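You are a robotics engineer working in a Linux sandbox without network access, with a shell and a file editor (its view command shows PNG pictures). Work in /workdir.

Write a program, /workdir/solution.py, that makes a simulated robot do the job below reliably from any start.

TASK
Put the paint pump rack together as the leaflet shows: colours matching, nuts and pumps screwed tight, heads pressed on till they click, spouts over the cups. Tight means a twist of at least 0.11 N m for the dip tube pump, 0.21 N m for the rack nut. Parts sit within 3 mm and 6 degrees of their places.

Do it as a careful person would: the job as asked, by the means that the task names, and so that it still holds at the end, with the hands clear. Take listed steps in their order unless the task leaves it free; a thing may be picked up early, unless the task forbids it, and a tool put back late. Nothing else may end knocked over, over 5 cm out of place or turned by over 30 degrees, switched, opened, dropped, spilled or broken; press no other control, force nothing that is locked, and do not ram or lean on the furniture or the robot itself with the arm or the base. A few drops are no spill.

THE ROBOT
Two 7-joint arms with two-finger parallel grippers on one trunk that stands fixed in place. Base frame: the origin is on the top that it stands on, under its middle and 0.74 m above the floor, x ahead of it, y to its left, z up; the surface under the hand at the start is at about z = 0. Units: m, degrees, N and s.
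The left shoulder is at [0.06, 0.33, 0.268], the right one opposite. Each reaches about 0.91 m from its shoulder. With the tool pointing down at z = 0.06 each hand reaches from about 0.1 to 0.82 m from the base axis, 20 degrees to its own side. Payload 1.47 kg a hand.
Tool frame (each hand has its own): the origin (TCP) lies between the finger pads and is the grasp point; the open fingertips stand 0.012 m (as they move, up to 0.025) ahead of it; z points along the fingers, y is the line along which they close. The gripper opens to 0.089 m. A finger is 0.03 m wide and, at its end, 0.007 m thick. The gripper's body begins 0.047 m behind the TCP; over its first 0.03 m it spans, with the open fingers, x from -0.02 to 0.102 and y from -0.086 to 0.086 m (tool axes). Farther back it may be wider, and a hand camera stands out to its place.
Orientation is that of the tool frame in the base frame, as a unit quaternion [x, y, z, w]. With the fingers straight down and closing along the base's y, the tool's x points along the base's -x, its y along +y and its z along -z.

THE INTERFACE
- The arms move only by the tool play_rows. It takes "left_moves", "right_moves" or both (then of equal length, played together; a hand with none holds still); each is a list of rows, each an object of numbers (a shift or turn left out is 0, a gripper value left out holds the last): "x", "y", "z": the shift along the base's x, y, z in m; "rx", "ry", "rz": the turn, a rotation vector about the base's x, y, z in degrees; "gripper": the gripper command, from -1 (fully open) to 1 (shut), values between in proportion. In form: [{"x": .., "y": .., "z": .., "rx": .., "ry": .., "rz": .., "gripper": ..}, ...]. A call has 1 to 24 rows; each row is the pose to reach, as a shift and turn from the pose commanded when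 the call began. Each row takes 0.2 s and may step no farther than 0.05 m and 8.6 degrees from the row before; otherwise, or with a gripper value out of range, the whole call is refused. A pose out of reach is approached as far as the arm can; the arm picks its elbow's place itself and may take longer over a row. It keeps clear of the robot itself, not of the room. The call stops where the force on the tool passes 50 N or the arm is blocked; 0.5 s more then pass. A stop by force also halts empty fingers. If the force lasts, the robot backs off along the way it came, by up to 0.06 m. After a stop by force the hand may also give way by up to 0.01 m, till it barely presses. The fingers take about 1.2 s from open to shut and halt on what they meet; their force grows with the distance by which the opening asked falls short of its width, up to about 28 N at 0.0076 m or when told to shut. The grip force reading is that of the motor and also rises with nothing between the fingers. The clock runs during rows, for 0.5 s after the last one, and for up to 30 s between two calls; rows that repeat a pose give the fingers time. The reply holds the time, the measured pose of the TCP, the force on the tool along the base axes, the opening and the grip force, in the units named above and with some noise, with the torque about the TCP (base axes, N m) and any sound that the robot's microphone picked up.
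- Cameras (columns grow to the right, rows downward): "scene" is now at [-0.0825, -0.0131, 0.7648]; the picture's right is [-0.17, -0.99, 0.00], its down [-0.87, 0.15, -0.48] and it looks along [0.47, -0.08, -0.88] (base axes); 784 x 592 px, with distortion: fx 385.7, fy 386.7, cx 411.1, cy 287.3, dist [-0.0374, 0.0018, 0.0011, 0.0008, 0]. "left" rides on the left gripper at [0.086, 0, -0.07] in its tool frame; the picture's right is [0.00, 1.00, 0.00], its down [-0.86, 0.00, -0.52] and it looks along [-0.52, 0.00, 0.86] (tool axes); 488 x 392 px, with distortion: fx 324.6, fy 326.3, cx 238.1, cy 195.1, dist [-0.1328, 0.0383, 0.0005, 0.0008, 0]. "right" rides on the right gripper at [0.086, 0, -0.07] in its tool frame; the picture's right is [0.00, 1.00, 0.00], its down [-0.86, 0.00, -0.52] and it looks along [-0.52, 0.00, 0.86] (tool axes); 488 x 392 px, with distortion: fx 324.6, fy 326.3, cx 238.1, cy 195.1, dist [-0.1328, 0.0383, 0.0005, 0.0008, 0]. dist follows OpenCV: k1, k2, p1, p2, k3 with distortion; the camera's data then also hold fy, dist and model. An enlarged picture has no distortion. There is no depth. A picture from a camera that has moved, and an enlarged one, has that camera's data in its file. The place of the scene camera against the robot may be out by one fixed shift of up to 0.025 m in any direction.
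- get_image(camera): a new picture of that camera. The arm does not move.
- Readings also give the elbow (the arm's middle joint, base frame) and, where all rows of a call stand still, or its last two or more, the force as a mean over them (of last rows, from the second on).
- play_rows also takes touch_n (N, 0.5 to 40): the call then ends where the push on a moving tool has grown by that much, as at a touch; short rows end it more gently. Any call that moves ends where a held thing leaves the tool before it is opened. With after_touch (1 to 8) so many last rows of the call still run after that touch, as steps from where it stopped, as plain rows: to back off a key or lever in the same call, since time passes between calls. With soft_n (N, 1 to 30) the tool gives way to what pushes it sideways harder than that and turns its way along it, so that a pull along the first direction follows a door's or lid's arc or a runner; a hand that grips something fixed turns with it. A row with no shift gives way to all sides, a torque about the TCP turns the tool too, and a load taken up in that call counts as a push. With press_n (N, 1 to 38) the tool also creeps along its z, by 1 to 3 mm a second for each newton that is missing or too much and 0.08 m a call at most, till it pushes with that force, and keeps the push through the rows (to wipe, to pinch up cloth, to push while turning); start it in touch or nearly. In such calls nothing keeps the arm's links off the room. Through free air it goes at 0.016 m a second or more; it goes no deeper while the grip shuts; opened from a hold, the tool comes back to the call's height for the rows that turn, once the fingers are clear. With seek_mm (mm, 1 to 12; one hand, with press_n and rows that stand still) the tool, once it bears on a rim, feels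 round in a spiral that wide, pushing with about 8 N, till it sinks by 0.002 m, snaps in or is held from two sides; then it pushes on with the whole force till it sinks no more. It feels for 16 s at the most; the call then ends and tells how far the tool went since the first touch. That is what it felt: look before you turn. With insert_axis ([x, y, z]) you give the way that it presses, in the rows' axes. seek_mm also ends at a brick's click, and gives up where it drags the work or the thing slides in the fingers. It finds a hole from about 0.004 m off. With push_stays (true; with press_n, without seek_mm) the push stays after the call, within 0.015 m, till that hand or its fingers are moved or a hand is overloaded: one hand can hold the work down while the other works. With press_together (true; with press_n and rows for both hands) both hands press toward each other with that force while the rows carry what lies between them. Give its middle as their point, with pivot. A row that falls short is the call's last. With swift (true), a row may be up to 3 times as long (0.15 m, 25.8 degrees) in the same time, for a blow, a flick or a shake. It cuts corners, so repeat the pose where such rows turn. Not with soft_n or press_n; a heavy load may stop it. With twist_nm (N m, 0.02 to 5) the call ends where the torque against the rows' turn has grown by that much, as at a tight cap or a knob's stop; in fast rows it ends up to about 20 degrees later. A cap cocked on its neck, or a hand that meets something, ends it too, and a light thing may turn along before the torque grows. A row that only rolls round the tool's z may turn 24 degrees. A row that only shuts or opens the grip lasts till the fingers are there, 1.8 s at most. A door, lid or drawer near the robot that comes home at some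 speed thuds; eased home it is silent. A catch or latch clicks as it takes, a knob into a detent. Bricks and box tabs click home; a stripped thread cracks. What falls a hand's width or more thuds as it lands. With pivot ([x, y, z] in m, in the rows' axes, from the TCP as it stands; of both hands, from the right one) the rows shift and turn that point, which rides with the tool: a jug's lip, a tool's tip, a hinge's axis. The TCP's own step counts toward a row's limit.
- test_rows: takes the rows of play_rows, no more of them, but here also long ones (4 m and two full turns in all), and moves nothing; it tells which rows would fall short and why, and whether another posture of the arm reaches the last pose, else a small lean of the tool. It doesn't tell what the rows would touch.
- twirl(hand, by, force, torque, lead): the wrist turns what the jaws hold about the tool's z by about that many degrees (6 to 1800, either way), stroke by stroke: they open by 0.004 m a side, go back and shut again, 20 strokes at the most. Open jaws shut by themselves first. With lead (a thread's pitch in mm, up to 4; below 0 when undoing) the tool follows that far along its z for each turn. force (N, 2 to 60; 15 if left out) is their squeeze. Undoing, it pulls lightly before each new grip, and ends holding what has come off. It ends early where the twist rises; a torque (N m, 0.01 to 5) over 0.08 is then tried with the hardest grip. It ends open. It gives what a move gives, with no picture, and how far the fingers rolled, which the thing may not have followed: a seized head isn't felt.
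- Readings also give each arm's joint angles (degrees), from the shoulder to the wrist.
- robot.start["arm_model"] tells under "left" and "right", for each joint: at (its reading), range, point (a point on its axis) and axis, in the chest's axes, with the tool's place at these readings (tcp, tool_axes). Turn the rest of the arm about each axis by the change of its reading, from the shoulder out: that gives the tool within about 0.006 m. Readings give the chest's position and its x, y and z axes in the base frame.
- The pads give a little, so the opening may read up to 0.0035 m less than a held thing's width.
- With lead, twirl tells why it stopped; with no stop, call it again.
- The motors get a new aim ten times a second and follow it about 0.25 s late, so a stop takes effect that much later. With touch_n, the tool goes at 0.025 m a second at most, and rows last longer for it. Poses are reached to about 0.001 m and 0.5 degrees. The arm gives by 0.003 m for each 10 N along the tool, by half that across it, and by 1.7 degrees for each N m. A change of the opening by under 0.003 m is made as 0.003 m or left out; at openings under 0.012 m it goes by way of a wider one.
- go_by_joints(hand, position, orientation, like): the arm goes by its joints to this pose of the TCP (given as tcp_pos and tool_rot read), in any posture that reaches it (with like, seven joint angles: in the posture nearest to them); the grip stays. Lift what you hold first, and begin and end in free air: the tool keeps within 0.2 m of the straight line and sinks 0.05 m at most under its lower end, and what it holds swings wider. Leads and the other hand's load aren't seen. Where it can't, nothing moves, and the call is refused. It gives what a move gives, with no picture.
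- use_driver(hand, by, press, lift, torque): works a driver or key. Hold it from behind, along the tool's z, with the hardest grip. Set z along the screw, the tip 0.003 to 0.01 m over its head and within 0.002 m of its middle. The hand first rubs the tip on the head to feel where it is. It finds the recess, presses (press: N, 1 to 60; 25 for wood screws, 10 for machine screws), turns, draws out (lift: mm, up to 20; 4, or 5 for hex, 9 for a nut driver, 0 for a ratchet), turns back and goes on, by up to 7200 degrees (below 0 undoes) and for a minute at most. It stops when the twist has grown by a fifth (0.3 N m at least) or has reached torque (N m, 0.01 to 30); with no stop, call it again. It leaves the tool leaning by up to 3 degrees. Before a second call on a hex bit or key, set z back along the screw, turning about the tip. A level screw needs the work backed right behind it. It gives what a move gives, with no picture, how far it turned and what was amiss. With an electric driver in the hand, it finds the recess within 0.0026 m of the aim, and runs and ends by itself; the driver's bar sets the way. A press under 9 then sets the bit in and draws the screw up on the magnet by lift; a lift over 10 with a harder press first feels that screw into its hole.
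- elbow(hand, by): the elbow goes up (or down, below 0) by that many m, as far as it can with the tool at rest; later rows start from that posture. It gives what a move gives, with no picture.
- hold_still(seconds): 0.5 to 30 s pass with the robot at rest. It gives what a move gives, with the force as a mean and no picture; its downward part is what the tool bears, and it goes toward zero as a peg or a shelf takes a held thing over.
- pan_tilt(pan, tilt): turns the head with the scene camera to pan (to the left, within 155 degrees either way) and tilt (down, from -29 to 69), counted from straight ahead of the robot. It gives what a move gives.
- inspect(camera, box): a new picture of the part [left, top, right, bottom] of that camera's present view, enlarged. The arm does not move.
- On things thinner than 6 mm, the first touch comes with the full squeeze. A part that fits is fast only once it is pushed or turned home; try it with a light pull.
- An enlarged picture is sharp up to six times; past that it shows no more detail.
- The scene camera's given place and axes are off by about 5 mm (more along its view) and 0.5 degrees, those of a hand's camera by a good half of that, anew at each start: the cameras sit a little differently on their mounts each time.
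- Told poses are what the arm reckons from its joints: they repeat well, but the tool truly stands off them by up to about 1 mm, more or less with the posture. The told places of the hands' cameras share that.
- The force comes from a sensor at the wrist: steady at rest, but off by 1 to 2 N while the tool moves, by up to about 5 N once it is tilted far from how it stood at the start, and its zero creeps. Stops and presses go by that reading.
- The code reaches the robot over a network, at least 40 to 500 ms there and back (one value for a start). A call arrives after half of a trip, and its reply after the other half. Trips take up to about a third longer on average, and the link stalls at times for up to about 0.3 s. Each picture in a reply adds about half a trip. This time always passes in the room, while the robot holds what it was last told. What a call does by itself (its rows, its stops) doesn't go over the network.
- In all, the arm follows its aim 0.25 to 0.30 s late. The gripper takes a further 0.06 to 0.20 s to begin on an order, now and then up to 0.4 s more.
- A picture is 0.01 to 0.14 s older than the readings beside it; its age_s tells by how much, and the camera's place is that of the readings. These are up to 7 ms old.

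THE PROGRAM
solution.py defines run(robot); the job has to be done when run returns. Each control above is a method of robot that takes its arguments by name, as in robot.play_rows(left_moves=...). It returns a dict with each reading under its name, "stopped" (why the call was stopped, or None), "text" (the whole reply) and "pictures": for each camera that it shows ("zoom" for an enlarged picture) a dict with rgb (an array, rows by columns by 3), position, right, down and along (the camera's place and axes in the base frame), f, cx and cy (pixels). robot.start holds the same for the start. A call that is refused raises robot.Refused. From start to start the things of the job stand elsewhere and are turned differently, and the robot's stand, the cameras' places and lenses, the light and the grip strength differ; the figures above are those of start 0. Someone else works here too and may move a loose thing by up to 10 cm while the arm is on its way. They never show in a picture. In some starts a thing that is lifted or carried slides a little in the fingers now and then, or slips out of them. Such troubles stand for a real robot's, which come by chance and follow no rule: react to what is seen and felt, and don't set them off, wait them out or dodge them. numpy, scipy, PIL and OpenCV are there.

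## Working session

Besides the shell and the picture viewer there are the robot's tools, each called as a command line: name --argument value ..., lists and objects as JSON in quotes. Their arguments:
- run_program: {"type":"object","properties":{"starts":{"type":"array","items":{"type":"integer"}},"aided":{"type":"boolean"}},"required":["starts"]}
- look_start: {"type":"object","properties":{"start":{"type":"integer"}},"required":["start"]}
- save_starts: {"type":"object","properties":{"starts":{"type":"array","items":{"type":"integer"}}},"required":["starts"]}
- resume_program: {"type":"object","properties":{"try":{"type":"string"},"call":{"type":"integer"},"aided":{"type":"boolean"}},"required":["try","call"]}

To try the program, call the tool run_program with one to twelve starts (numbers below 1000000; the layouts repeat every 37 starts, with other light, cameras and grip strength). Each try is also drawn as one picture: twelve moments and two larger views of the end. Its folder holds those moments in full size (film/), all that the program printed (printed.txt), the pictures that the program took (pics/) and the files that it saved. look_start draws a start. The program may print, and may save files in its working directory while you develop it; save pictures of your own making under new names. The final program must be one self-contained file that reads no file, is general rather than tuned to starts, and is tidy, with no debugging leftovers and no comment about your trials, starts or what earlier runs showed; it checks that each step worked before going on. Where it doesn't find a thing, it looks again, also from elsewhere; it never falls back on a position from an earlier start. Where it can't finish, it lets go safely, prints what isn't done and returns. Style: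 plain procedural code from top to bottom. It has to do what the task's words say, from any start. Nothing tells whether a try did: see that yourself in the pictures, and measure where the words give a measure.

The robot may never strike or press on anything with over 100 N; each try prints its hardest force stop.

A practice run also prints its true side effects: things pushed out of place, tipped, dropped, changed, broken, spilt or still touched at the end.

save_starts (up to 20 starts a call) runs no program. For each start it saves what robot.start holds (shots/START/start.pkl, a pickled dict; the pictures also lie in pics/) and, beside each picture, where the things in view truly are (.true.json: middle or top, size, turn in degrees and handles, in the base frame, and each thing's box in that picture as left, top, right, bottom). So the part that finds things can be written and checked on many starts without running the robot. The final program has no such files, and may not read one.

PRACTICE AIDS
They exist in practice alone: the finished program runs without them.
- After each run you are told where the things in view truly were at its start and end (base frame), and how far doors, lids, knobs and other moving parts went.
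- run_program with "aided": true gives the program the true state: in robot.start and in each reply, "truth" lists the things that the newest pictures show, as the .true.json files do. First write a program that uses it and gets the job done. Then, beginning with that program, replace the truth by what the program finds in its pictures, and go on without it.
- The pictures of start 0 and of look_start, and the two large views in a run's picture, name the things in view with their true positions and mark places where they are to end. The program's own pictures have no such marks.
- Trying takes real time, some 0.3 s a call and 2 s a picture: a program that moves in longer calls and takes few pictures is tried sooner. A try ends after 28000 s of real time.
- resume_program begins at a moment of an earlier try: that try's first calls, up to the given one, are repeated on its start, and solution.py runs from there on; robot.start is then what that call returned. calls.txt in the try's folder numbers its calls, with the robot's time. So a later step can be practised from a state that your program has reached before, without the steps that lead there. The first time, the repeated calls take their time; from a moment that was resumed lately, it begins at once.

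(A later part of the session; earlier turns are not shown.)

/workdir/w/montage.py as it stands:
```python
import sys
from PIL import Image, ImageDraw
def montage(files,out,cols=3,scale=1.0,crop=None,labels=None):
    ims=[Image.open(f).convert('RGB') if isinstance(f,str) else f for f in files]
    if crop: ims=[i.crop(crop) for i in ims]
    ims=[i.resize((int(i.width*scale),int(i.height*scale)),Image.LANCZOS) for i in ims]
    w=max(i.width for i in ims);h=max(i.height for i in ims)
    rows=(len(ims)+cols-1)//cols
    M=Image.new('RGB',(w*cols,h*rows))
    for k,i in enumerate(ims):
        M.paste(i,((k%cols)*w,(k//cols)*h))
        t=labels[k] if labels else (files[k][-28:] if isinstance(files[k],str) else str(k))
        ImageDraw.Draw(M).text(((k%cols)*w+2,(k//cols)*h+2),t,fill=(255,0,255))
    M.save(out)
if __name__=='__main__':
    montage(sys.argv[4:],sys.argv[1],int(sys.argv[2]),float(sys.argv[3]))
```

```bash
cd /workdir && cat src/80_plan* src/85_handle*
```

```text
# ---------------------------------------------------------------- planning grips

# Where a thing can be held: the width there, the height, and how far the fingertips go beyond.
# Only the first grip will do for fitting the thing; the others get it out of a tight spot.
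GRIPS = {"bottle": [(0.052, 0.082, (0.014, 0.008)), (0.026, 0.112, (0.008,))],
         "plate": [(0.047, 0.004, (0.0025,))],
         "nut": [(0.030, 0.013, (0.009, 0.004, 0.0))],
         "pump": [(0.038, 0.011, (0.008, 0.004)), (0.016, -0.018, (0.008, 0.004)),
                  (0.009, 0.045, (0.006,)), (0.0054, -0.048, (0.005,)), (0.0054, -0.07, (0.003,))],
         "cup": [(0.038, 0.034, (0.011, 0.005))],
         "head": [(0.029, 0.018, (0.012, 0.006, 0.001))]}
# The tool's lean at which a part can be fitted; below 0 the hand's camera hangs lower.
LEANS = {"bottle": range(-24, 25, 12), "plate": range(-24, 25, 12), "nut": [0],
         "pump": range(-75, 1, 15), "cup": range(-36, 37, 12), "head": [0]}
ANY_LEAN = range(-120, 121, 15)
SLACKS = (0.014, 0.007)  # how much wider than a thing the fingers open
LIFTS = np.outer([0.14, 0.09, 0.055, 0.03, 0], Z)


def grips_of(kind, grip, leans):
    """Poses of the tool in the thing's frame, and what they cost."""
    width, height, reaches = grip
    lean, reach, roll, y = combinations(
        leans, reaches, {"head": (0, 180, 35, -35, 145, -145), "plate": 90}.get(kind, 0),
        np.linspace(-0.06, 0.06, 7) if kind == "plate" else 0)
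    poses = (shift(y=y, z=height) @ turn(Z, roll) @ turn(Y, 180 + lean)
             @ shift(z=reach - fingertip(width)))
    return poses, (np.abs(lean) / 30 + (reaches[0] - reach) * 150 + np.abs(y) * 30
                   + 0.6 * (roll % 90 != 0))


def likenesses(kind):
    """The turns that leave a thing as it is."""
    return turn(Z, np.arange(0, 360, {"bottle": 90, "plate": 180, "head": 360}.get(kind, 15)))


def ways_out(name):
    """Steps in which the thing can be lifted without touching others, the plainest first."""
    kind, pose = THINGS[name]["kind"], THINGS[name]["pose"]
    ways = [LIFTS]
    if kind == "pump":
        ways += [np.outer([1, 1, 1, 0.03 / draw, 0], draw * pose[:3, 2])
                 + np.outer([0.14, 0.06, 0.006, 0.004, 0], Z) for draw in (0.04, 0.08)]
    ways += [LIFTS + np.outer([0.06, 0.06, 0.055, 0.03, 0], bearing(azimuth, 90))
             for azimuth in range(0, 360, 45)]
    balls, solids = thing_balls(kind), neighbours(name, kind, pose) + robot_solids(0)
    steps = np.array([np.linspace(way[:-1], way[1:], 7).reshape(-1, 3) for way in ways])
    gaps = solids_gap(balls_at(moved(pose, steps), balls), solids)
    wanted = np.minimum(gaps[0, -1] + 0.15 * length(steps) - 0.001, 0.008)
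    lack = np.maximum(wanted - gaps, 0).max(1)
    return [ways[i] for i in np.argsort(lack, kind="stable")
            if gaps[i].min() > min(0.001, gaps[0, -1]) - 0.002]


def finger_costs(name, pose, tools, width, slack=SLACKS[-1], lifts=LIFTS):
    """How tight it is for the open gripper on its way to each tool pose, given the thing's pose."""
    balls = hand_balls(width + slack)
    solids = thing_solids((name,)) + robot_solids() + room_solids()
    costs = np.full(tools.shape[:-2], np.inf)
    free = tools[..., 2, 2] < 0.1
    own = placed(pose, SOLIDS[THINGS[name]["kind"]])
    for opening in (width + 0.003, width + slack):
        if free.any():
            free[free] = solids_gap(balls_at(tools[free], hand_balls(opening)),
                                    own + placed(shift(z=0.001), TABLE), 0.002) > 0
    gaps = np.full(free.shape, 0.02)
    for i, lift in enumerate([*np.linspace(lifts[4], lifts[3], 3), *lifts[2::-1]]):
        if not free.any():
            return costs
        swept = balls_at(moved(tools[free], lift), balls)
        gaps[free] = np.minimum(gaps[free], solids_gap(swept, solids, 0.02))
        if i < 4:
            free[free] = solids_gap(swept, own, 0.002) > 0
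        free &= gaps > 0.002
    return np.where(free, 4 * (1 - gaps / 0.02) ** 2 + 6 * np.abs(tools[..., 2, 1]), np.inf)


def best_reach(hand, tools, costs, lifts=LIFTS, wrist=None):
    """The cheapest of these tool poses for the arm: its cost, its number and the posture above.
    Poses that have gone wrong before are left out."""
    for failed, tool in ROBOT["failures"]:
        if failed == hand:
            costs = np.where(alike(tools, tool, 0.015, 20), np.inf, costs)
            costs = costs + (distance(tools, tool) < 0.05)
    order = np.argsort(costs)[:24]
    order = order[np.isfinite(costs[order])]
    if not len(order):
        return np.inf, None, None
    joints, strain = postures(hand, moved(tools[order, None], lifts), obstacles(hand))
    rolls = joints[:, 0, 6]
    total = costs[order] + strain + (np.abs(rolls - joints_of(hand)[6]) / 600 if wrist is None
                                     else np.abs(rolls - MIRROR[hand] * wrist) / 25)
    return total.min(), order[total.argmin()], joints[total.argmin(), 0]


def plan_pick(name, goals, grips, leans):
    """How to pick the thing up so that the same hand can put it at one of the goals."""
    kind, pose = THINGS[name]["kind"], THINGS[name]["pose"]
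    ways = ways_out(name)
    for grip, lifts, slack in itertools.product(grips, ways, SLACKS):
        holds, likings = grips_of(kind, grip, leans)
        holds = likenesses(kind) @ holds[:, None]
        costs = finger_costs(name, pose, pose @ holds, grip[0], slack, lifts)
        least, best = likings + costs.min(1), {"cost": np.inf}
        for i in np.argsort(least):
            if least[i] >= best["cost"] - 1:
                break
            puts = goals[:, None] @ holds[i]
            put_costs = None
            for hand in HANDS:
                cost, j, joints = best_reach(hand, pose @ holds[i], costs[i], lifts)
                if cost + likings[i] >= best["cost"]:
                    continue
                if put_costs is None:
                    put_costs = np.ravel([finger_costs(name, goal, tools, grip[0])
                                          for goal, tools in zip(goals, puts)])
                cost += likings[i] + best_reach(hand, puts.reshape(-1, 4, 4), put_costs)[0]
                if cost < best["cost"]:
                    best = {"cost": cost, "hand": hand, "joints": joints, "lifts": lifts,
                            "grip": holds[i, j], "width": grip[0], "slack": slack}
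        if np.isfinite(best["cost"]):
            return best
    return None


def plan_put(hand, goals, wrist):
    """Where the held thing is to go, of the goals and their likenesses, and the posture above."""
    name, hold = HELD[hand]
    poses = goals[:, None] @ likenesses(THINGS[name]["kind"])
    tools = poses @ np.linalg.inv(hold)
    costs = [finger_costs(name, goal, own, THINGS[name]["width"]) for goal, own in zip(goals, tools)]
    cost, best, joints = best_reach(hand, tools.reshape(-1, 4, 4), np.ravel(costs), wrist=wrist)
    if np.isinf(cost):
        raise Trouble(f"the {name} cannot be put there as it is held")
    return poses.reshape(-1, 4, 4)[best], joints


def free_places(name):
    """Poses on the bare table near the rack at which the thing would lie clear of all else."""
    kind, middle = THINGS[name]["kind"], place_of(THINGS["rack"]["pose"])[1]
    x, y, yaw = combinations(np.arange(0.18, 0.55, 0.025), middle + np.arange(-0.45, 0.46, 0.025),
                             range(90, 271, 45) if kind in ("pump", "head", "plate") else 0)
    poses = shift(x, y) @ turn(Z, yaw)
    if kind == "pump":
        poses = poses @ shift(z=0.019) @ turn(Y, 90)
    gaps = solids_gap(balls_at(poses, thing_balls(kind)), thing_solids() + robot_solids(), 0.07)
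    costs = np.hypot(x - 0.35, y - 0.7 * middle) * 4 - gaps * 60
    order = np.argsort(costs)[:12]
    return poses[order[gaps[order] > 0.015]]
# ---------------------------------------------------------------- picking and carrying

def holds(hand, width):
    return abs(opening_of(hand) - width) < min(0.007, 0.7 * width)


def held_pose(hand):
    return tool_of(hand) @ HELD[hand][1]


def tool_for(hand, pose, height=0.0):
    """The tool's pose at which the held thing is that high over the pose."""
    return moved(pose, height * Z) @ np.linalg.inv(HELD[hand][1])


def let_go(hand):
    pose, (name, _) = held_pose(hand), HELD.pop(hand)
    THINGS[name]["pose"] = pose
    set_opening(hand, THINGS[name]["width"] + SLACKS[-1])


def check_grip(hand):
    name = HELD[hand][0]
    if not holds(hand, THINGS[name]["width"]):
        raise Trouble(f"the {name} has slipped in the fingers")


def loose_things_near(point, reach):
    gaps = {name: solids_gap(np.r_[point, 0][None], placed(thing["pose"], SOLIDS[thing["kind"]]), 1)
            for name, thing in THINGS.items() if "seat" not in thing and name != "leaflet"}
    return sorted((name for name in gaps if gaps[name] < reach), key=gaps.get)


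def look_round(hand, name):
    """Checks a thing and its neighbours from above; tells whether all is as it was noted."""
    place = place_of(THINGS[name]["pose"])
    views = [picture(hand), close_up("scene", place, 0.35)]
    near = {other: THINGS[other]["pose"] for other in loose_things_near(place, 0.11)}
    if not recheck(name, views):
        find(name)
        return False
    for other in near:
        if other != name:
            recheck(other, views)
    return all(distance(THINGS[other]["pose"], pose) < 0.006 for other, pose in near.items())


def grasp(name, plan):
    """Picks the thing up as planned, unless it turns out to lie elsewhere; tells which."""
    hand, lifts, width = plan["hand"], plan["lifts"], plan["width"]
    ROBOT["attempt"] = hand, THINGS[name]["pose"] @ plan["grip"]
    bring(hand, plan["joints"])
    set_opening(hand, width + plan["slack"])
    if not look_round(hand, name):
        return False
    before = THINGS[name]["pose"]
    if any(slide(hand, moved(before @ plan["grip"], lift), touch_n=6) for lift in lifts[2:4]):
        raise Trouble(f"something is in the way above the {name}")
    seen = recheck(name, looks_at(hand, place_of(before), 0.16))
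    if seen is not False and distance(THINGS[name]["pose"], before) < 0.005:
        tool = THINGS[name]["pose"] @ plan["grip"]
        settle(hand, moved(tool, lifts[3]))
        if slide(hand, tool, touch_n=5) and distance(tool, tool_of(hand)) > 0.002:
            raise Trouble(f"the fingers do not get round the {name}")
        set_opening(hand, width - 0.012)
        if not holds(hand, width):
            set_opening(hand, width + plan["slack"])
            raise Trouble(f"the fingers have missed the {name}")
        THINGS[name]["width"] = width
        HELD[hand], ROBOT["attempt"] = (name, np.linalg.inv(plan["grip"])), None
    else:
        tool, lifts = before @ plan["grip"], lifts[:3]
    for lift in lifts[3::-1]:
        slide(hand, moved(tool, lift), 0.015)
        if hand in HELD:
            check_grip(hand)
    return hand in HELD


def watch(hand, point, width):
    """Looks how the held thing lies in the fingers and where the rack stands."""
    check_grip(hand)
    views = looks_at(hand, point, width)
    measure_hold(hand, views)
    if recheck("rack", views) is False:
        find("rack")
    return views


def carry(hand, goals_of, wrist=None):
    """Takes the held thing to high above one of its goals, and returns that goal."""
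    name = HELD[hand][0]
    for _ in range(4):
        rack, hold = THINGS["rack"]["pose"], HELD[hand][1]
        goal, joints = plan_put(hand, goals_of(name), wrist)
        ROBOT["attempt"] = hand, tool_for(hand, goal)
        travel(hand, joints)
        watch(hand, place_of(goal) + 0.05 * Z, 0.4)
        if (alike(rack, THINGS["rack"]["pose"], 0.006, 3) and alike(hold, HELD[hand][1], 0.006, 4)
                and alike(tool_of(hand), tool_for(hand, goal, LIFTS[0, 2]), 0.02, 8)):
            return goal
    raise Trouble(f"the {name} or the rack keeps shifting")


def set_down(hand):
    """Puts the held thing on a free spot of the table."""
    goal = carry(hand, free_places)
    slide(hand, tool_for(hand, goal, 0.02), touch_n=6)
    slide(hand, tool_for(hand, goal, -0.008), 0.003, touch_n=3)
    let_go(hand)
    rise(hand, 0.12)


def make_room(name):
    """Moves the thing to where it is easier to take, or else one that is in its way."""
    for other in [name] + loose_things_near(place_of(THINGS[name]["pose"]), 0.18):
        kind = THINGS[other]["kind"]
        if kind in GRIPS and (other == name or hampers(other, name)):
            plan = plan_pick(other, free_places(other), GRIPS[kind], ANY_LEAN)
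            if plan:
                if grasp(other, plan):
                    set_down(plan["hand"])
                return
    ROBOT["failures"].clear()
    raise Trouble(f"there is no way to take hold of the {name}")


def hampers(other, name):
    balls = balls_at(THINGS[name]["pose"], thing_balls(THINGS[name]["kind"]))
    return solids_gap(balls, placed(THINGS[other]["pose"], SOLIDS[THINGS[other]["kind"]])) < 0.045
```

```bash
cd /workdir && cat src/90_job*; cat w/aid.py w/log.py w/off.py
```

```text
# ---------------------------------------------------------------- fitting the parts

# For each kind: its height on the finished rack, the height at which it comes to rest before
# it is screwed or pressed home, the height at which it may first touch, and its play sideways.
FITS = {"bottle": (BASE_TOP, BASE_TOP, POCKET_TOP, 0.0018),
        "plate": (POST_TOP, POST_TOP, NECK_TOP, 0.0012),
        "nut": (PLATE_TOP, STUD_TOP, STUD_TOP, 0.0013),
        "pump": (0.124, 0.1315, NECK_TOP + TUBE_LENGTH, 0.002),
        "cup": (BASE_TOP, BASE_TOP, RING_TOP, 0.0015),
        "head": (0.160, 0.171, 0.1725, 0.0014)}
THREADS = {"nut": (1.5, 0.29), "pump": (4.0, 0.16)}  # pitch in mm, and the twist to reach in N m
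WOUND_BACK = -135  # the right wrist's angle that leaves room to start a thread


def seats_of(name):
    """The free places at which the part may come to rest on the rack."""
    kind, colour = WANTED[name]
    ys = {"plate": [0], "nut": POST_Y, "cup": [*POCKET_Y.values()]}.get(kind) or [POCKET_Y[colour]]
    taken = [part["seat"][1, 3] for part in THINGS.values()
             if part["kind"] == kind and "seat" in part]
    ys = [y for y in ys if all(abs(y - other) > 0.02 for other in taken)]
    return (THINGS["rack"]["pose"] @ shift(RING_X * (kind == "cup"), ys, FITS[kind][1])
            @ turn(Z, 180))


def aim_of(name, rough, views=()):
    """The part's exact goal near a rough one; bottles and pumps have some play on the rack."""
    kind, colour = WANTED[name]
    poses = (seats_of(name)[:, None] @ likenesses(kind)).reshape(-1, 4, 4)
    goal = poses[np.abs(poses - rough).sum((1, 2)).argmin()]
    below = {"pump": THINGS.get(f"{colour} bottle"), "head": THINGS.get(f"{colour} pump"),
             "cup": {"kind": "cup ring", "colour": None, "pose": moved(goal, -BASE_TOP * Z)}}.get(kind)
    if below and views:
        pose, _ = fit(below, below["pose"], views, (0.0015, 0.0015, 0, 0, 0, 0), 0.002)
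        goal = moved(goal, place_of(pose) - place_of(below["pose"]))
    return goal


def take(name):
    """Gets the part into a hand in such a way that it can be fitted, and tells which hand."""
    kind = WANTED[name][0]
    for _ in range(8):
        plan = plan_pick(name, seats_of(name), GRIPS[kind][:1], LEANS[kind])
        if not plan:
            make_room(name)
        elif grasp(name, plan):
            return plan["hand"]
    raise Trouble(f"the {name} could not be picked up")


def hover(hand, name):
    """Brings the held part to just above the rack, and returns its goal there."""
    kind = WANTED[name][0]
    clear = FITS[kind][2] - FITS[kind][1] + 0.006
    for _ in range(3):
        goal = aim_of(name, carry(hand, seats_of, WOUND_BACK if kind == "nut" else None))
        tool = tool_for(hand, goal, clear + 0.004)
        if slide(hand, tool, touch_n=6):
            check_grip(hand)
            raise Trouble(f"something is in the way of the {name}")
        views = watch(hand, place_of(goal) + clear * Z, 0.3 if kind == "plate" else 0.17)
        goal = aim_of(name, goal, views)
        if alike(tool_of(hand), tool_for(hand, goal, clear + 0.004), 0.008, 5):
            settle(hand, tool_for(hand, goal, clear))
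            return goal
        rise(hand, 0.06)
    raise Trouble(f"the {name} or the rack keeps shifting")


def height_over(hand, goal):
    return place_of(held_pose(hand))[2] - place_of(goal)[2]


def feel_in(hand, name, goal, has_taken):
    """Lowers the part at its goal, and then at places round it, till it takes."""
    play_room = FITS[WANTED[name][0]][3]
    offsets = [NONE] + [ring * play_room * bearing(azimuth + 30 * ring, 90)
                        for ring in (1, 1.8) for azimuth in (0, 180, 120, 300, 240, 60)]
    for offset in offsets:
        aim = moved(goal, offset)
        if offset.any():
            rise(hand, 0.003)
            slide(hand, tool_for(hand, aim, height_over(hand, goal)))
        slide(hand, tool_for(hand, aim, -0.005), 0.004, touch_n=4)
        check_grip(hand)
        if has_taken(hand, aim):
            return
    raise Trouble(f"the {name} does not go in")


def is_down(hand, goal):
    return height_over(hand, goal) < 0.0035


def roll(hand, degrees):
    """Turns the held part clockwise about its own axis under a light push."""
    for _ in range(2):
        pivot = place_of(held_pose(hand)) - place_of(tool_of(hand))
        play(hand, [{"rz": -degrees * i / 32} for i in range(1, 17)], press_n=5, pivot=pivot.tolist())


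def thread_takes(hand, goal):
    """Turns the part against its thread, and tells whether that draws it down."""
    if not is_down(hand, goal):
        return False
    play(hand, [{}] * 8, press_n=5)
    before, room = height_over(hand, goal), min(165 - MIRROR[hand] * joints_of(hand)[6], 270)
    roll(hand, room)
    if height_over(hand, goal) < before - 0.0004:
        return True
    roll(hand, -room)
    return False


def push_straight(hand, tool, most, deepest):
    """Pushes down along the tool pose's line till a click is heard, which it tells, or till the
    force or depth is reached. The arm would bend aside under the load, so each step is righted."""
    for _ in range(45):
        by, spin = difference(tool, tool_of(hand))
        if clicked() or ROBOT["reading"][hand + "_force"][2] > most or by[2] > deepest:
            break
        if play(hand, [row_of(by * (0.8, 0.8, 0) - 0.0015 * Z, 0.8 * spin)])["stopped"]:
            break
    return clicked()


def clicked():
    return "snap" in ROBOT["sounds"] or "click" in ROBOT["sounds"]


def ease_off(hand, tool):
    """Takes the push away again, along the same line."""
    for _ in range(12):
        force = ROBOT["reading"][hand + "_force"][2]
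        if force < 4:
            return
        by, spin = difference(tool, tool_of(hand))
        play(hand, [row_of(by * (1, 1, 0) + min(0.0004 * force, 0.005) * Z, spin)])


def stem_enters(hand, goal):
    """Pushes the head on, and tells whether it has gone over the stem."""
    tool, before = tool_for(hand, goal), height_over(hand, goal)
    entered = push_straight(hand, tool, 19, 0.014) or height_over(hand, goal) < before - 0.0025
    if entered:
        push_straight(hand, tool, 38, 0.014)
    ease_off(hand, tool)
    return entered


def upright_tool(hand, point):
    """The tool pointing down at the point, turned as it is now."""
    return shift(*point) @ turn(Z, heading(tool_of(hand)[:3, 1]) - 90) @ turn(Y, 180)


def thumb_press(hand, name):
    """Presses a head home with the shut fingertips."""
    top = place_of(THINGS[name]["pose"]) * (1, 1, 0) + (FITS["head"][0] + 0.027) * Z
    tool = upright_tool(hand, top + fingertip(0) * Z)
    rise(hand, 0.045)
    set_opening(hand, 0)
    settle(hand, moved(tool, 0.016 * Z))
    slide(hand, tool, 0.003, touch_n=4)
    push_straight(hand, tool, 45, 0.003)
    ease_off(hand, tool)
    if not clicked():
        raise Trouble(f"the {name} does not click on")


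def grip_from_above(name):
    """Takes a pump that sits loose in its bottle by the collar; returns the hand and the goal."""
    width = GRIPS["pump"][0][0]
    grip = shift(z=0.005 + fingertip(width)) @ turn(Y, 180)
    goal = seats_of(name)[0]
    tools = goal @ likenesses("pump") @ grip
    costs = finger_costs(name, goal, tools, width)
    reaches = {hand: best_reach(hand, tools, costs, wrist=WOUND_BACK) for hand in HANDS}
    hand = min(HANDS, key=lambda hand: reaches[hand][0])
    cost, best, joints = reaches[hand]
    if np.isinf(cost):
        raise Trouble(f"no hand gets at the {name} from above")
    ROBOT["attempt"] = hand, tools[best]
    bring(hand, joints)
    set_opening(hand, width + SLACKS[0])
    goal = tools[best] @ np.linalg.inv(grip)
    for height, extent in ((LIFTS[0, 2], 0.4), (0.03, 0.17)):
        slide(hand, moved(goal @ grip, height * Z), touch_n=6)
        views = looks_at(hand, place_of(goal) + 0.01 * Z, extent)
        if recheck("rack", views) is False:
            raise Trouble("the rack is no longer in its place")
        goal = aim_of(name, goal, views)
    settle(hand, moved(goal @ grip, 0.03 * Z))
    if slide(hand, goal @ grip, touch_n=5):
        raise Trouble(f"the fingers do not get round the {name}")
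    set_opening(hand, width - 0.012)
    HELD[hand] = name, np.linalg.inv(grip)
    check_grip(hand)
    return hand, goal


def tighten(hand, name):
    """Screws a part whose thread has taken down till the twist has grown enough."""
    kind, pose = WANTED[name][0], THINGS[name]["pose"]
    pitch, torque = THREADS[kind]
    lowest = FITS[kind][0] + 0.004 + fingertip(THINGS[name]["width"])
    height = place_of(pose)[2] - FITS[kind][0] + lowest + 0.001
    for _ in range(8):
        settle(hand, upright_tool(hand, np.r_[place_of(pose)[:2], height]))
        reply = command("twirl", hand=hand, by=1800, lead=pitch, torque=torque)
        if "torque asked" in (reply["stopped"] or ""):
            return
        if "hold nothing" in (reply["stopped"] or ""):
            break
        height = max(place_of(tool_of(hand))[2], lowest)
    raise Trouble(f"the {name} does not get tight")


def check_seat(hand, name, goal):
    """Looks whether a part that has been let go sits in its place, and notes it there."""
    thing = THINGS[name]
    home = goal.copy()
    home[2, 3] = FITS[thing["kind"]][0]
    thing["pose"] = home
    seat = np.linalg.inv(THINGS["rack"]["pose"]) @ home
    views = looks_at(hand, place_of(home) + 0.02 * Z, 0.38 if name == "plate" else 0.25)
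    recheck("rack", views)
    for view in views:
        cover(view, (name,))
    pose, _ = fit(thing, THINGS["rack"]["pose"] @ seat, views, (0.002, 0.002, 0.002, 1, 1, 2), 0.003)
    (score,), _ = agreement(thing, pose[None], views, 0.0006)
    if score < 0.6 * SURE or not alike(pose, THINGS["rack"]["pose"] @ seat, 0.004, 6):
        raise Trouble(f"the {name} is not seen in its place")
    thing["seat"] = seat
    note("rack", THINGS["rack"]["pose"])


def mount(name):
    """Takes a part from the table and fits it to the rack."""
    kind = WANTED[name][0]
    hand = take(name)
    goal = hover(hand, name)
    ROBOT["sounds"] = ""
    feel_in(hand, name, goal, {"nut": thread_takes, "head": stem_enters}.get(kind, is_down))
    let_go(hand)
    if kind == "pump":
        rise(hand, 0.12)
        hand, goal = grip_from_above(name)
        slide(hand, tool_for(hand, goal, -0.005), 0.003, touch_n=3)
        if not any(thread_takes(hand, goal) for _ in range(3)):
            raise Trouble(f"the thread of the {name} does not take")
        let_go(hand)
    if kind in THREADS:
        tighten(hand, name)
    if kind == "head" and not clicked():
        thumb_press(hand, name)
    rise(hand, 0.1)
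    check_seat(hand, name, goal)


# ---------------------------------------------------------------- the job

STEPS = [name for kind in ("bottle", "plate", "nut", "pump", "cup", "head")
         for name in WANTED if WANTED[name][0] == kind]


def recover():
    """Gets the hands clear after a mishap, and looks for whatever has left them."""
    lost = []
    for hand in HANDS:
        if hand in HELD and not holds(hand, THINGS[HELD[hand][0]]["width"]):
            lost.append(HELD[hand][0])
            let_go(hand)
        if place_of(tool_of(hand))[2] < 0.28:
            rise(hand, 0.12, 0.01)
        if hand in HELD:
            set_down(hand)
    for name in lost:
        find(name)


def missing():
    return [name for name in STEPS if "seat" not in THINGS.get(name, {})]


def assemble():
    for name in missing():
        for _ in range(4):
            ROBOT["attempt"] = None
            try:
                if name not in THINGS:
                    find(name)
                mount(name)
                break
            except Trouble as trouble:
                print(f"{name}: {trouble}")
                if ROBOT["attempt"]:
                    ROBOT["failures"].append(ROBOT["attempt"])
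                recover()
        else:
            return


def run(robot):
    wake(robot)
    try:
        survey()
        assemble()
    except Trouble as trouble:
        print(trouble)
    for hand in HANDS:
        park(hand)
    print(f"Not done: {', '.join(missing())}." if missing() else "The rack is put together.")
# ---- development overlay
import pickle, time, sys, json
np.set_printoptions(precision=4, suppress=True, linewidth=160)
KINDS = {"pump rack base": "rack", "square bottle": "bottle", "drip cup": "cup", "neck plate": "plate", "dip tube pump": "pump",
         "pump head": "head", "rack nut": "nut", "drying stand": "stand", "leaflet": "leaflet"}
KEPT = []
T0 = time.time()
def keep(view, tag=''):
    v = {k: x for k, x in view.items() if not k.startswith('_')}; v['tag'] = tag; KEPT.append(v); return view
def save(name='pics.pkl'): pickle.dump(KEPT, open(name, 'wb'))
def extra(r):
    skip=('time','left_tcp','left_tool','left_force','left_torque','left_width','left_gripper','left_joint','left_elbow','left_mean','chest','head pan','left joints allow','truth')
    skip=skip+tuple(s.replace('left','right') for s in skip)
    return ' | '.join(l for l in r['text'].split('\n') if not l.startswith(skip)).replace('; the commanded pose now lies on the row\'s line, as far along as the tool got','')
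def show(tag, h):
    r = ROBOT['reading']
    print(tag,'t',r['time'],'p',r[h+'_tcp_pos'],'F',r[h+'_force'],'T',r[h+'_torque'],'w',r[h+'_width'],'g',r[h+'_gripper_force'],'|',extra(r))
def truth_pose(t):
    k = KINDS[t['name']]; c = np.array(t['centre'])
    return k, c, t['yaw'], t['tilt']
def known_things(s):
    out = []
    for c in ('scene', 'left', 'right'):
        for t in json.load(open(f'/workdir/shots/{s}/pics/000_{c}.true.json'))['things']:
            if not any(o['name'] == t['name'] and o['centre'] == t['centre'] for o in out): out.append(t)
    return out
def pose_from_truth(t):
    k = KINDS[t['name']]; c = np.array(t['centre']); yaw = t['yaw']; foot = t['foot_top_z'][0]
    if k == 'rack': return k, shift(c[0], c[1], 0) @ turn(Z, yaw + 90) @ shift(0.024)
    if k in ('plate', 'stand'): return k, shift(c[0], c[1], foot) @ turn(Z, yaw + 90)
    if k == 'head': return k, shift(c[0], c[1], foot) @ turn(Z, yaw - 90) @ shift(-0.023)
    if k == 'leaflet': return k, shift(c[0], c[1], 0) @ turn(Z, yaw + 90) @ shift(-0.0965)
    if k == 'pump': return k, shift(*c) @ turn(Z, yaw) @ turn(Y, -t['tilt']) @ shift(z=0.07 - 0.048)
    return k, shift(c[0], c[1], foot) @ turn(Z, yaw)
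def fill_things(ts):
    for i, t in enumerate(ts):
        k, p = pose_from_truth(t); THINGS[k if k in ('rack', 'plate', 'stand', 'leaflet') else f'{k}{i}'] = dict(kind=k, pose=p, colour=None)
_as_view = as_view
def as_view(camera, picture):
    v = _as_view(camera, picture); v['rgb'] = picture['rgb']; return v
def keep(view, tag=''):
    v = {k: x for k, x in view.items() if k not in ('image', 'hides', 'rgb')}; v['tag'] = tag; v['robot'] = np.float32(v['robot'])
    v['jpg'] = cv2.imencode('.jpg', view['rgb'], [cv2.IMWRITE_JPEG_QUALITY, 97, cv2.IMWRITE_JPEG_SAMPLING_FACTOR, cv2.IMWRITE_JPEG_SAMPLING_FACTOR_444])[1]
    KEPT.append(v); return view
def revive(v):
    v = dict(v)
    if 'jpg' in v: v['rgb'] = cv2.imdecode(v['jpg'], 1)
    image = v['rgb'] / ROBOT['white'][v['camera']]
    v['image'] = np.float32(image / np.percentile(image.mean(2), 60))
    if 'held' not in v:
        v['held'] = {}; v['robot'] = np.concatenate([v['robot']] + [balls_in(solid, 0.03) for solid in robot_solids(0)])
    return v
def overlay(view, items, scale=1.0, gamma=1.0):
    I = cv2.resize(view['rgb'], None, fx=scale, fy=scale, interpolation=cv2.INTER_CUBIC)
    for thing, pose in items:
        rows, _ = looks(thing)
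        p, n, sh = outline(rows, (place_of(view['pose']) - place_of(pose)) @ pose[:3, :3]); p = carried(pose, p); uv = project(view, p)
        vis = in_sight(view, p, uv) if 'hides' in view else sh
        for u, ok in zip((uv[sh] + .5) * scale - .5, vis[sh]):
            if np.abs(u).max() < 5000: cv2.circle(I, (int(u[0] * 8), int(u[1] * 8)), 6, (0, 255, 0) if ok else (255, 0, 255), -1, cv2.LINE_AA, 3)
    return I
CALLS = [0]
_command = command
TRUTH = []
def command(name, **kw):
    try: r = _command(name, **kw)
    except ROBOT['link'].Refused as e: print('REFUSED', name, str(e)[:150]); raise
    CALLS[0] += 1
    if 'truth' in r: TRUTH[:] = r['truth']
    return r
def checkpoint(tag):
    R = {k: v for k, v in ROBOT.items() if k != 'link'}; R['reading'] = {k: v for k, v in R['reading'].items() if k != 'pictures'}
    R['lenses'] = {c: {k: (np.zeros(v.shape, bool) if k == 'image' else v) for k, v in l.items() if k not in ('rgb', 'hides')} for c, l in R['lenses'].items()}
    pickle.dump((THINGS, HELD, R, CALLS[0]), open(f'state_{tag}_{CALLS[0]}.pkl', 'wb'))
    print('CP', tag, CALLS[0], 't', ROBOT['reading']['time'], 'real', round(time.time() - T0))
def restore(robot, path, call=0):
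    t, h, r, c = pickle.load(open('/workdir/runs/' + path, 'rb')); THINGS.update(t); HELD.update(h); ROBOT.update(r); ROBOT['link'] = robot; CALLS[0] = call or c; ROBOT.setdefault('sounds', ''); ROBOT.setdefault('failures', [])
def rel(a, b):
    d = np.linalg.inv(b) @ a
    return (place_of(d) * 1e3).round(1).tolist(), Rotation.from_matrix(d[:3, :3]).as_rotvec(degrees=True).round(1).tolist()
def snap(views, items, name, px=440):
    ims = [overlay(v, items, px / v['rgb'].shape[1] * 1.5) for v in views]
    h = max(i.shape[0] for i in ims)
    cv2.imwrite(name + '.jpg', np.hstack([np.pad(i, ((0, h - i.shape[0]), (0, 0), (0, 0))) for i in ims])[..., ::-1])
TAG = ['']
def as_view(camera, picture):
    v = _as_view(camera, picture); v['rgb'] = picture['rgb']; v['n'] = CALLS[0]
    if CALLS[0]: keep(v, TAG[0])
    return v
def mounts(): return {c: rel(m, np.eye(4)) for c, m in ROBOT['mounts'].items()}
# ---- logging overlay
LOG = []
import builtins
_LOGF = open('log.txt', 'w')
def print(*a, **k):
    builtins.print(*a, file=_LOGF, flush=True)
    if not str(a[0]).startswith(('CP', 'REFUSED')) and not str(a[0]).strip().isdigit(): builtins.print(*a)
def log(*a): print('%6.0f' % ROBOT['reading']['time'], *a, flush=True)
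def wrap(name, before=None, after=None):
    f = globals()[name]
    def g(*a, **k):
        c = before(*a, **k) if before else None
        r = f(*a, **k)
        if after: after(r, c, *a, **k)
        return r
    globals()[name] = g
def _mount_before(name):
    TAG[0] = name; checkpoint(name.replace(' ', '_'))
wrap('mount', _mount_before)
wrap('plan_pick', lambda *a: time.process_time(), lambda r, c, name, goals, grips, leans: log(' plan', name, 'relay' if leans is ANY_LEAN else '', r and (r['hand'], round(float(r['cost']), 1), r['slack'], r['width'], 'lean', round(float(angle_between(r['grip'][:3, 2], -Z))), 'way', r['lifts'][3].round(3).tolist()), 'cpu %.1f' % (time.process_time() - c)))
def _recheck_after(r, c, name, views):
    d = rel(THINGS[name]['pose'], c)
    if r is not True or np.abs(d[0]).max() > 1.5 or np.abs(d[1]).max() > 2: log('  recheck', name, r, d)
wrap('recheck', lambda name, views: THINGS[name]['pose'], _recheck_after)
wrap('measure_hold', lambda hand, views: held_pose(hand), lambda r, c, hand, views: log('  hold %.2f' % r, rel(held_pose(hand), c), 'w', opening_of(hand)))
wrap('find', lambda name: log('  find', name), lambda r, c, name: log('  found', name, place_of(THINGS[name]['pose']).round(3), THINGS[name]['pose'][:3, 2].round(2)))
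for _n in ('is_down', 'thread_takes', 'stem_enters'):
    wrap(_n, None, lambda r, c, hand, goal, n=_n: log('  ' + n, bool(r), rel(held_pose(hand), goal)[0], 'F', ROBOT['reading'][hand + '_force'], 'w', opening_of(hand), ROBOT['sounds']))
wrap('push_straight', None, lambda r, c, hand, tool, *a: log('  push', r, rel(tool_of(hand), tool)[0], 'F', ROBOT['reading'][hand + '_force']))
wrap('set_down', lambda hand: log('  set_down', HELD[hand][0]))
_command2 = command
def command(name, **kw):
    r = _command2(name, **kw)
    x = extra(r) if 'left_tcp_pos' in r else ''
    if name == 'twirl': log('  twirl', 'z %.4f' % place_of(tool_of(kw['hand']))[2], x[:230])
    elif x and not ('as much as was asked' in x and 'heard' not in x and kw.get('touch_n', 9) < 5) and name in ('play_rows', 'go_by_joints'): log('  !', name, x[:200])
    return r
_fit = fit
def fit(*a, **k):
    r = _fit(*a, **k); LOG[:] = [(a[1], r[0])]; return r
_agreement = agreement
SC = [0]
def agreement(*a):
    r = _agreement(*a); SC[0] = (r[0].max(), r[1].max()); return r
_check_seat = check_seat
def check_seat(hand, name, goal):
    try: _check_seat(hand, name, goal)
    finally: log('  seat', name, rel(LOG[0][1], LOG[0][0]), 'score %.2f seen %.2f' % SC[0])
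wrap('survey', None, lambda r, c: (log('survey missing', [n for n in WANTED if n not in THINGS]), checkpoint('survey')))
_run = run
def run(robot):
    try: _run(robot)
    finally: checkpoint('end'); save()
wrap('roll', lambda hand, d: (place_of(tool_of(hand))[2], joints_of(hand)[6]), lambda r, c, hand, d: log('   roll %.0f sank %.2f j7 %.0f' % (d, 1e3 * (c[0] - place_of(tool_of(hand))[2]), c[1])))
import sys,pickle,os; sys.path.insert(0,'/workdir/w')
exec(open('/workdir/w/sol.py').read()); exec(open('/workdir/w/aid.py').read())
from PIL import Image
from montage import montage
def offline(s=0):
    class R: start=pickle.load(open(f'/workdir/shots/{s}/start.pkl','rb'))
    THINGS.clear();HELD.clear();wake(R)
import glob
def survey_data(d):
    TR,start=pickle.load(open(d+'/truth.pkl','rb'))
    class R: pass
    R.start=start;THINGS.clear();HELD.clear();wake(R)
    return TR,[revive(v) for v in pickle.load(open(d+'/pics.pkl','rb'))]
def sheet(ims,cols,scale=1,labels=None): montage([Image.fromarray(i) for i in ims],'/workdir/w/m.png',cols,scale,labels=labels)
def found(d):
    TR,_=survey_data(d);V,T,M=pickle.load(open(d+'/found.pkl','rb'));THINGS.update(T);ROBOT['mounts'].update(M)
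    return TR,[revive(v) for v in V]
def crops(V,P,items,size=.09,px=150,limit=8):
    out=[]
    for v in V:
        uv=project(v,np.array([P]))[0];H,W=v['rgb'].shape[:2]
        if not(0<uv[0]<W and 0<uv[1]<H) or (P-place_of(v['pose']))@v['pose'][:3,2]<0: continue
        s=px/(size*v['f']/np.linalg.norm(P-place_of(v['pose'])));I=overlay(v,items,s)
        out.append(cv2.getRectSubPix(I,(px,px),tuple(map(float,(uv+.5)*s-.5))))
    return (out+[np.zeros((px,px,3),np.uint8)]*limit)[:limit]
def load(d, state='survey'):
    d = '/workdir/runs/' + d
    t, h, r, c = pickle.load(open(f'{d}/state_{state}.pkl', 'rb')); THINGS.clear(); HELD.clear(); THINGS.update(t); HELD.update(h); ROBOT.update(r)
    V = [revive(v) for v in pickle.load(open(d + '/pics.pkl', 'rb'))]
    for v in V: v['pose'] = v['told'] @ ROBOT['mounts'][v['camera']]
    return V
def mounts(): return {c: rel(m, np.eye(4)) for c, m in ROBOT['mounts'].items()}
def residuals(thing, pose, views, reach=0.0015):
    rows, _ = looks(thing); out = []
    for k, v in enumerate(views):
        p, n, sh = outline(rows, (place_of(v['pose']) - place_of(pose)) @ pose[:3, :3]); P, N = carried(pose, p), rotated(pose, n)
        sh &= in_sight(v, P, project(v, P))
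        if sh.sum() < 6: continue
        off, st, px = find_edges(v, P[sh], N[sh], rows[sh, 15:18], reach)
        out += [(k, i, o, s, *nn) for i, o, s, nn in zip(np.flatnonzero(sh), off, st, n[sh]) if s > 0.08]
    return np.array(out), rows
def state(path):
    t, h, r, c = pickle.load(open('/workdir/runs/' + path, 'rb')); THINGS.clear(); HELD.clear(); THINGS.update(t); HELD.update(h); ROBOT.update(r)
def topmap(extra=(), name='/workdir/w/m.png', s=800):
    I = np.full((int(0.9 * s), int(1.5 * s), 3), 255, np.uint8); y0 = place_of(THINGS['rack']['pose'])[1]
    def draw(b, col):
        for x, y, z, r in b[np.argsort(b[:, 2])]: cv2.circle(I, (int((0.75 + y0 - y) * s), int((0.8 - x) * s)), max(int(r * s), 1), col, -1 if col != (0, 200, 0) else 1)
    for so in robot_solids(): draw(balls_in(so, 0.02), (200, 200, 200))
    for n, t in THINGS.items(): draw(balls_at(t['pose'], thing_balls(t['kind'])), {'red': (0, 0, 255), 'blue': (255, 0, 0), 'yellow': (0, 200, 230)}.get(t['colour'], {'stand': (100, 160, 200), 'plate': (150, 150, 150), 'leaflet': (220, 220, 180)}.get(t['kind'], (60, 60, 60))))
    for b in extra: draw(b, (0, 200, 0))
    cv2.imwrite(name, I); return I
def at(d, tag, i=0):
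    f = sorted(glob.glob(f'/workdir/runs/{d}/state_{tag}_*.pkl'), key=lambda f: int(f.split('_')[-1][:-4]))[i]
    state(f[len('/workdir/runs/'):]); return f
def pics(d, tag=None, lo=0, hi=10**9):
    V = [revive(v) for v in pickle.load(open(f'/workdir/runs/{d}/pics.pkl', 'rb')) if (tag is None or v['tag'] == tag) and lo <= v['n'] <= hi]
    for v in V: v['pose'] = v['told'] @ ROBOT['mounts'][v['camera']]
    return V
```

```bash
cd /workdir && w/brief.sh 031 1 3 21 26
```

```text
== 1
plate@175  286 plan plate None
plate@175  286 plan plate relay None
plate@175  286 plan plate relay None
plate@175  286 plan blue pump relay ('left', 3.7, 0.014, 0.038, 'lean', 75)
plate@175  326 hold 0.62 ([2.8, 0.0, 1.0], [-0.1, 0.0, -0.0]) w 0.0381
plate@175  374 ! play_rows stopped in row 1 (right hand): the held thing left the tool; the commanded pose is now the measured one
plate@175 plate: the plate has slipped in the fingers
plate@175  378 find plate
plate@175 the plate is nowhere to be seen
plate@175 Not done: plate, nut 1, nut 2, red pump, yellow pump, blue pump, cup 1, cup 2, cup 3, red head, yellow head, blue head.
== 3
yellow_bottle@100  220 ! go_by_joints heard: thud | the held thing left the tool; the commanded pose is now the measured one
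yellow_bottle@100 yellow bottle: the left arm was stopped: the held thing left the tool; the commanded pose is now the measured one
yellow_bottle@100  224 find yellow bottle
yellow_bottle@100 the yellow bottle is nowhere to be seen
yellow_bottle@100 Not done: yellow bottle, blue bottle, plate, nut 1, nut 2, red pump, yellow pump, blue pump, cup 1, cup 2, cup 3, red head, yellow head, blue head.
== 21
plate@177 plate: the right arm finds no free way
plate@206  380 recheck plate True ([41.6, 44.4, -0.2], [0.1, 0.2, 179.9])
plate@206  386 plan plate None
plate@206  386 plan plate relay None
plate@206  386 plan plate relay None
== 26
red_pump@304  831 plan red pump None
red_pump@304  831 plan red pump relay ('right', 7.7, 0.007, 0.038, 'lean', 90, 'way', [0.002, -0.03, 0.004])
red_pump@304  902 recheck red pump True ([3.2, 4.5, 0.5], [-0.8, -1.6, -0.0])
red_pump@304 tries 13 7.4
red_pump@304 red pump: the red pump does not go in
yellow_pump@471  1221 recheck rack True ([-5.7, -5.8, 0.0], [0.0, -0.0, -0.8])
yellow_pump@471  1225 recheck rack True ([5.7, 5.6, 0.0], [-0.0, -0.0, 0.8])
red_head@711  1676 plan red head None
red_head@711  1676 plan red head relay ('left', 1.2, 0.014, 0.029, 'lean', 15)
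yellow_head@786  1822 recheck yellow head False ([0.0, -0.0, 0.0], [-0.0, 0.0, -0.0])
yellow_head@786  1834 recheck yellow head True ([32.2, -82.9, -0.0], [-0.0, 0.0, -11.8])
blue_head@852  1906 plan blue head None
blue_head@852  1906 plan blue head relay ('left', 9.1, 0.014, 0.029, 'lean', 60)
blue_head@852 blue head: the left arm finds no free way
blue_head@852 the left arm finds no free wayTraceback (most recent call last):
  File "<stdin>", line 8, in <module>
IndexError: list index out of range
```

```bash
cd /workdir && w/brief.sh 031 5 16 20 29 32 33
```

```text
== 5
plate@225  350 plan plate None
plate@225  350 plan plate relay None
plate@225  350 plan plate relay None
plate@225  350 plan blue pump relay ('right', 5.8, 0.014, 0.038, 'lean', 90)
plate@225  402 recheck plate True ([27.8, -48.1, -0.0], [-0.0, -0.0, -0.5])
plate@225  408 recheck plate True ([3.9, -5.2, -0.0], [0.0, 0.0, -0.0])
blue_pump@528  1153 recheck blue pump True ([-2.0, -0.3, 0.8], [-0.4, 4.7, -0.0])
blue_pump@528 tries 13 6.6
blue_pump@528 blue pump: the blue pump does not go in
blue_pump@607 tries 5 6.7
red_head@787  1549 hold 0.69 ([-0.8, 0.7, 0.5], [-0.0, 0.0, -3.2]) w 0.0291
blue_head@886 The rack is put together.
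== 16
plate@224  444 plan plate None
plate@224  444 plan plate relay None
plate@224  444 plan plate relay None
plate@224  444 plan blue pump relay ('left', 5.5, 0.014, 0.016, 'lean', 90)
plate@224  480 hold 0.07 ([0.8, 0.3, 0.7], [-0.1, 0.0, 0.0]) w 0.0156
nut_2@334  798 recheck red pump True ([0.8, 0.1, -11.3], [0.0, -0.8, -0.3])
nut_2@334  802 recheck red pump True ([-0.5, -0.1, 1.7], [-0.8, 4.6, -0.1])
nut_2@334  831 hold 0.83 ([4.1, 2.0, -1.3], [0.6, -1.3, -0.0]) w 0.03
red_pump@384  1053 recheck red pump True ([3.4, 2.1, 6.1], [0.5, 2.4, -0.5])
red_pump@384  1059 recheck red pump True ([-2.0, -0.8, 2.5], [0.2, -6.6, -0.1])
yellow_pump@453  1210 plan yellow pump ('right', 11.0, 0.014, 0.038, 'lean', 75, 'way', [0.03, 0.004, 0.004])
blue_pump@508 tries 13 7.0
blue_pump@508 blue pump: the blue pump does not go in
red_head@752  1888 hold 0.66 ([-0.4, 0.1, 0.4], [0.1, 0.0, 3.0]) w 0.0289
blue_head@860 The rack is put together.
== 20
plate@174  299 plan plate None
plate@174  299 plan plate relay None
plate@174  299 plan plate relay None
plate@174  299 plan blue pump relay ('left', 4.3, 0.014, 0.038, 'lean', 75)
yellow_pump@382  977 recheck yellow pump True ([10.2, 2.2, -1.0], [-0.9, 6.9, -0.0])
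blue_pump@445  1156 hold 0.56 ([3.3, 0.5, -1.7], [0.1, -0.7, 0.1]) w 0.0372
blue_pump@445 tries 13 6.8
blue_pump@445 blue pump: the blue pump does not go in
blue_head@788  1672 plan blue head None
blue_head@788  1672 plan blue head relay ('right', 3.2, 0.014, 0.029, 'lean', 30)
blue_head@788  1708 hold 0.61 ([-2.5, -0.3, 0.6], [0.2, 4.4, 1.0]) w 0.0288
blue_head@788 The rack is put together.
== 29
blue_bottle@196  372 hold 0.55 ([-0.8, -2.2, -4.5], [0.1, 0.2, 0.4]) w 0.0521
plate@228  386 plan plate None
plate@228  386 plan plate relay None
plate@228  386 plan plate relay None
plate@228  386 plan red pump relay ('left', 9.0, 0.014, 0.038, 'lean', 75)
nut_2@338  695 plan nut 2 None
nut_2@338  695 plan nut 2 relay ('right', 3.0, 0.014, 0.03, 'lean', 30, 'way', [0.03, 0.0, 0.03])
red_pump@413  958 recheck red pump True ([0.9, 0.7, -4.5], [-2.7, -8.2, 0.1])
yellow_pump@468  1078 plan yellow pump ('right', 12.8, 0.014, 0.038, 'lean', 75)
yellow_pump@468  1095 recheck yellow pump True ([10.7, 1.8, -5.7], [-2.7, 4.1, -0.1])
yellow_pump@468  1095 plan yellow pump ('right', 11.3, 0.014, 0.038, 'lean', 75)
yellow_pump@468  1098 recheck yellow pump True ([6.7, -1.3, -0.9], [-0.1, 1.7, 0.5])
yellow_pump@468  1098 plan yellow pump None
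yellow_pump@468  1098 plan yellow pump relay ('right', 11.0, 0.014, 0.038, 'lean', 90)
blue_head@826 The rack is put together.
== 32
plate@174  282 hold 0.30 ([-0.1, -0.3, 0.1], [0.0, -0.1, -0.1]) w 0.0468
plate@174  287 hold 0.33 ([-0.2, -0.0, 0.3], [0.1, 0.1, 0.0]) w 0.0468
red_pump@300 tries 13 7.2
red_pump@300 red pump: the red pump does not go in
red_pump@381  827 recheck red pump True ([1.0, 6.0, 0.7], [1.4, -0.5, -0.2])
blue_pump@508  1075 plan blue pump ('right', 9.2, 0.014, 0.038, 'lean', 75)
blue_pump@508  1082 recheck blue pump True ([-0.3, 0.5, -1.0], [0.2, -5.0, 0.0])
red_head@676  1373 hold 0.59 ([-0.7, -0.3, -0.1], [-3.8, 6.3, -3.6]) w 0.0289
red_head@676  1404 seat red head ([-0.2, -0.7, -0.3], [0.6, -0.1, 3.6]) score 0.75 seen 2.20
yellow_head@736  1455 seat yellow head ([1.5, -0.0, -3.2], [-0.4, 0.2, 0.0]) score 0.80 seen 2.31
blue_head@785 The rack is put together.
== 33
plate@179  273 plan plate None
plate@179  273 plan plate relay None
plate@179  273 plan plate relay None
plate@179  273 plan blue pump relay ('right', 7.5, 0.014, 0.038, 'lean', 105)
plate@179  298 hold 0.32 ([-0.1, 0.1, 0.7], [0.6, 0.3, 0.1]) w 0.0371
nut_2@288  570 plan nut 2 None
nut_2@288  570 plan nut 2 relay ('right', 1.8, 0.014, 0.03, 'lean', 15)
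red_pump@361  818 plan red pump None
red_pump@361  818 plan red pump relay ('right', 9.8, 0.014, 0.038, 'lean', 90)
blue_pump@502  1122 recheck blue pump True ([0.8, 1.2, -1.7], [0.1, -5.0, 0.0])
red_head@661  1368 plan red head None
red_head@661  1368 plan red head relay ('left', 1.7, 0.014, 0.029, 'lean', 15)
blue_head@786 The rack is put together.
```

```bash
cd /workdir && ls runs/031_start1 runs/031_start1/film | head -60; tail -15 runs/031_start1/log.txt; tail -12 runs/031_start3/log.txt; tail -22 runs/031_start21/log.txt; cat runs/031_start21/printed.txt; ls runs | tail -25
```

```text
runs/031_start1:
calls.txt
film
film.png
log.txt
pics
pics.pkl
printed.txt
solution.py
state_blue_bottle_140.pkl
state_end_301.pkl
state_plate_175.pkl
state_red_bottle_74.pkl
state_survey_74.pkl
state_yellow_bottle_109.pkl

runs/031_start1/film:
00_0s.png
01_23s.png
02_42s.png
03_68s.png
04_119s.png
05_154s.png
06_188s.png
07_235s.png
08_292s.png
09_363s.png
10_429s.png
11_503s.png
   286  plan plate  None cpu 0.0
   286  plan plate relay None cpu 0.0
   286  plan plate relay None cpu 0.0
   286  plan blue pump relay ('left', 3.7, 0.014, 0.038, 'lean', 75, 'way', [0.0, 0.0, 0.03]) cpu 1.3
   304   recheck red pump True ([2.0, -0.6, -1.4], [-0.1, 0.7, 0.1])
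   323   set_down blue pump
   326   hold 0.62 ([2.8, 0.0, 1.0], [-0.1, 0.0, -0.0]) w 0.0381
   338  plan plate  ('right', 2.6, 0.014, 0.047, 'lean', 0, 'way', [0.0, 0.0, 0.03]) cpu 0.6
   372   hold 0.39 ([0.5, 0.0, 0.4], [0.2, -0.2, -0.2]) w 0.0468
   374   ! play_rows stopped in row 1 (right hand): the held thing left the tool; the commanded pose is now the measured one
plate: the plate has slipped in the fingers
   378   find plate
the plate is nowhere to be seen
Not done: plate, nut 1, nut 2, red pump, yellow pump, blue pump, cup 1, cup 2, cup 3, red head, yellow head, blue head.
CP end 301 t 502.5 real 464
   176   hold 0.71 ([0.0, -0.1, 0.2], [0.0, -0.0, -0.1]) w 0.0518
   182   is_down True [1.2, 0.3, 1.0] F [0.1, -0.3, 0.5] w 0.0518 
   184   seat red bottle ([0.5, 0.2, 0.8], [0.4, -0.2, -0.1]) score 0.69 seen 1.35
CP yellow_bottle 100 t 184.3 real 276
   184  plan yellow bottle  ('left', 0.3, 0.014, 0.052, 'lean', 0, 'way', [0.0, 0.0, 0.03]) cpu 0.1
   200   recheck yellow bottle True ([-1.7, 0.1, -0.0], [0.0, 0.0, 1.0])
   220   ! go_by_joints heard: thud | stopped (left hand): the held thing left the tool; the commanded pose is now the measured one
yellow bottle: the left arm was stopped: stopped (left hand): the held thing left the tool; the commanded pose is now the measured one
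   224   find yellow bottle
the yellow bottle is nowhere to be seen
Not done: yellow bottle, blue bottle, plate, nut 1, nut 2, red pump, yellow pump, blue pump, cup 1, cup 2, cup 3, red head, yellow head, blue head.
CP end 207 t 368.4 real 385
plate: the right arm finds no free way
   353   set_down plate
   356   hold 0.35 ([0.2, 0.5, -0.7], [0.1, -0.3, 0.2]) w 0.0472
CP plate 206 t 368.9 real 392
   369  plan plate  ('right', 4.4, 0.014, 0.047, 'lean', 0, 'way', [0.0, 0.0, 0.03]) cpu 0.6
   380   recheck plate True ([41.6, 44.4, -0.2], [0.1, 0.2, 179.9])
   386  plan plate  None cpu 0.1
   386  plan plate relay None cpu 0.1
   386  plan plate relay None cpu 0.1
plate: there is no way to take hold of the plate
CP plate 218 t 389.6 real 406
   390  plan plate  None cpu 0.1
   390  plan plate relay None cpu 0.1
   390  plan plate relay None cpu 0.1
plate: there is no way to take hold of the plate
CP plate 218 t 389.6 real 407
   390  plan plate  None cpu 0.1
   390  plan plate relay None cpu 0.1
   390  plan plate relay None cpu 0.1
plate: there is no way to take hold of the plate
Not done: plate, nut 1, nut 2, red pump, yellow pump, blue pump, cup 1, cup 2, cup 3, red head, yellow head, blue head.
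CP end 220 t 396.6 real 411
plate: the right arm finds no free way
plate: there is no way to take hold of the plate
plate: there is no way to take hold of the plate
plate: there is no way to take hold of the plate
Not done: plate, nut 1, nut 2, red pump, yellow pump, blue pump, cup 1, cup 2, cup 3, red head, yellow head, blue head.
019_start0
020_start0
021_start0
022_start0
023_start0
024_start0
025_start0
026_start0
027_start0
028_start0
029_start0
030_start0
030_start2
030_start4
030_start6
031_start1
031_start16
031_start20
031_start21
031_start26
031_start29
031_start3
031_start32
031_start33
031_start5
```

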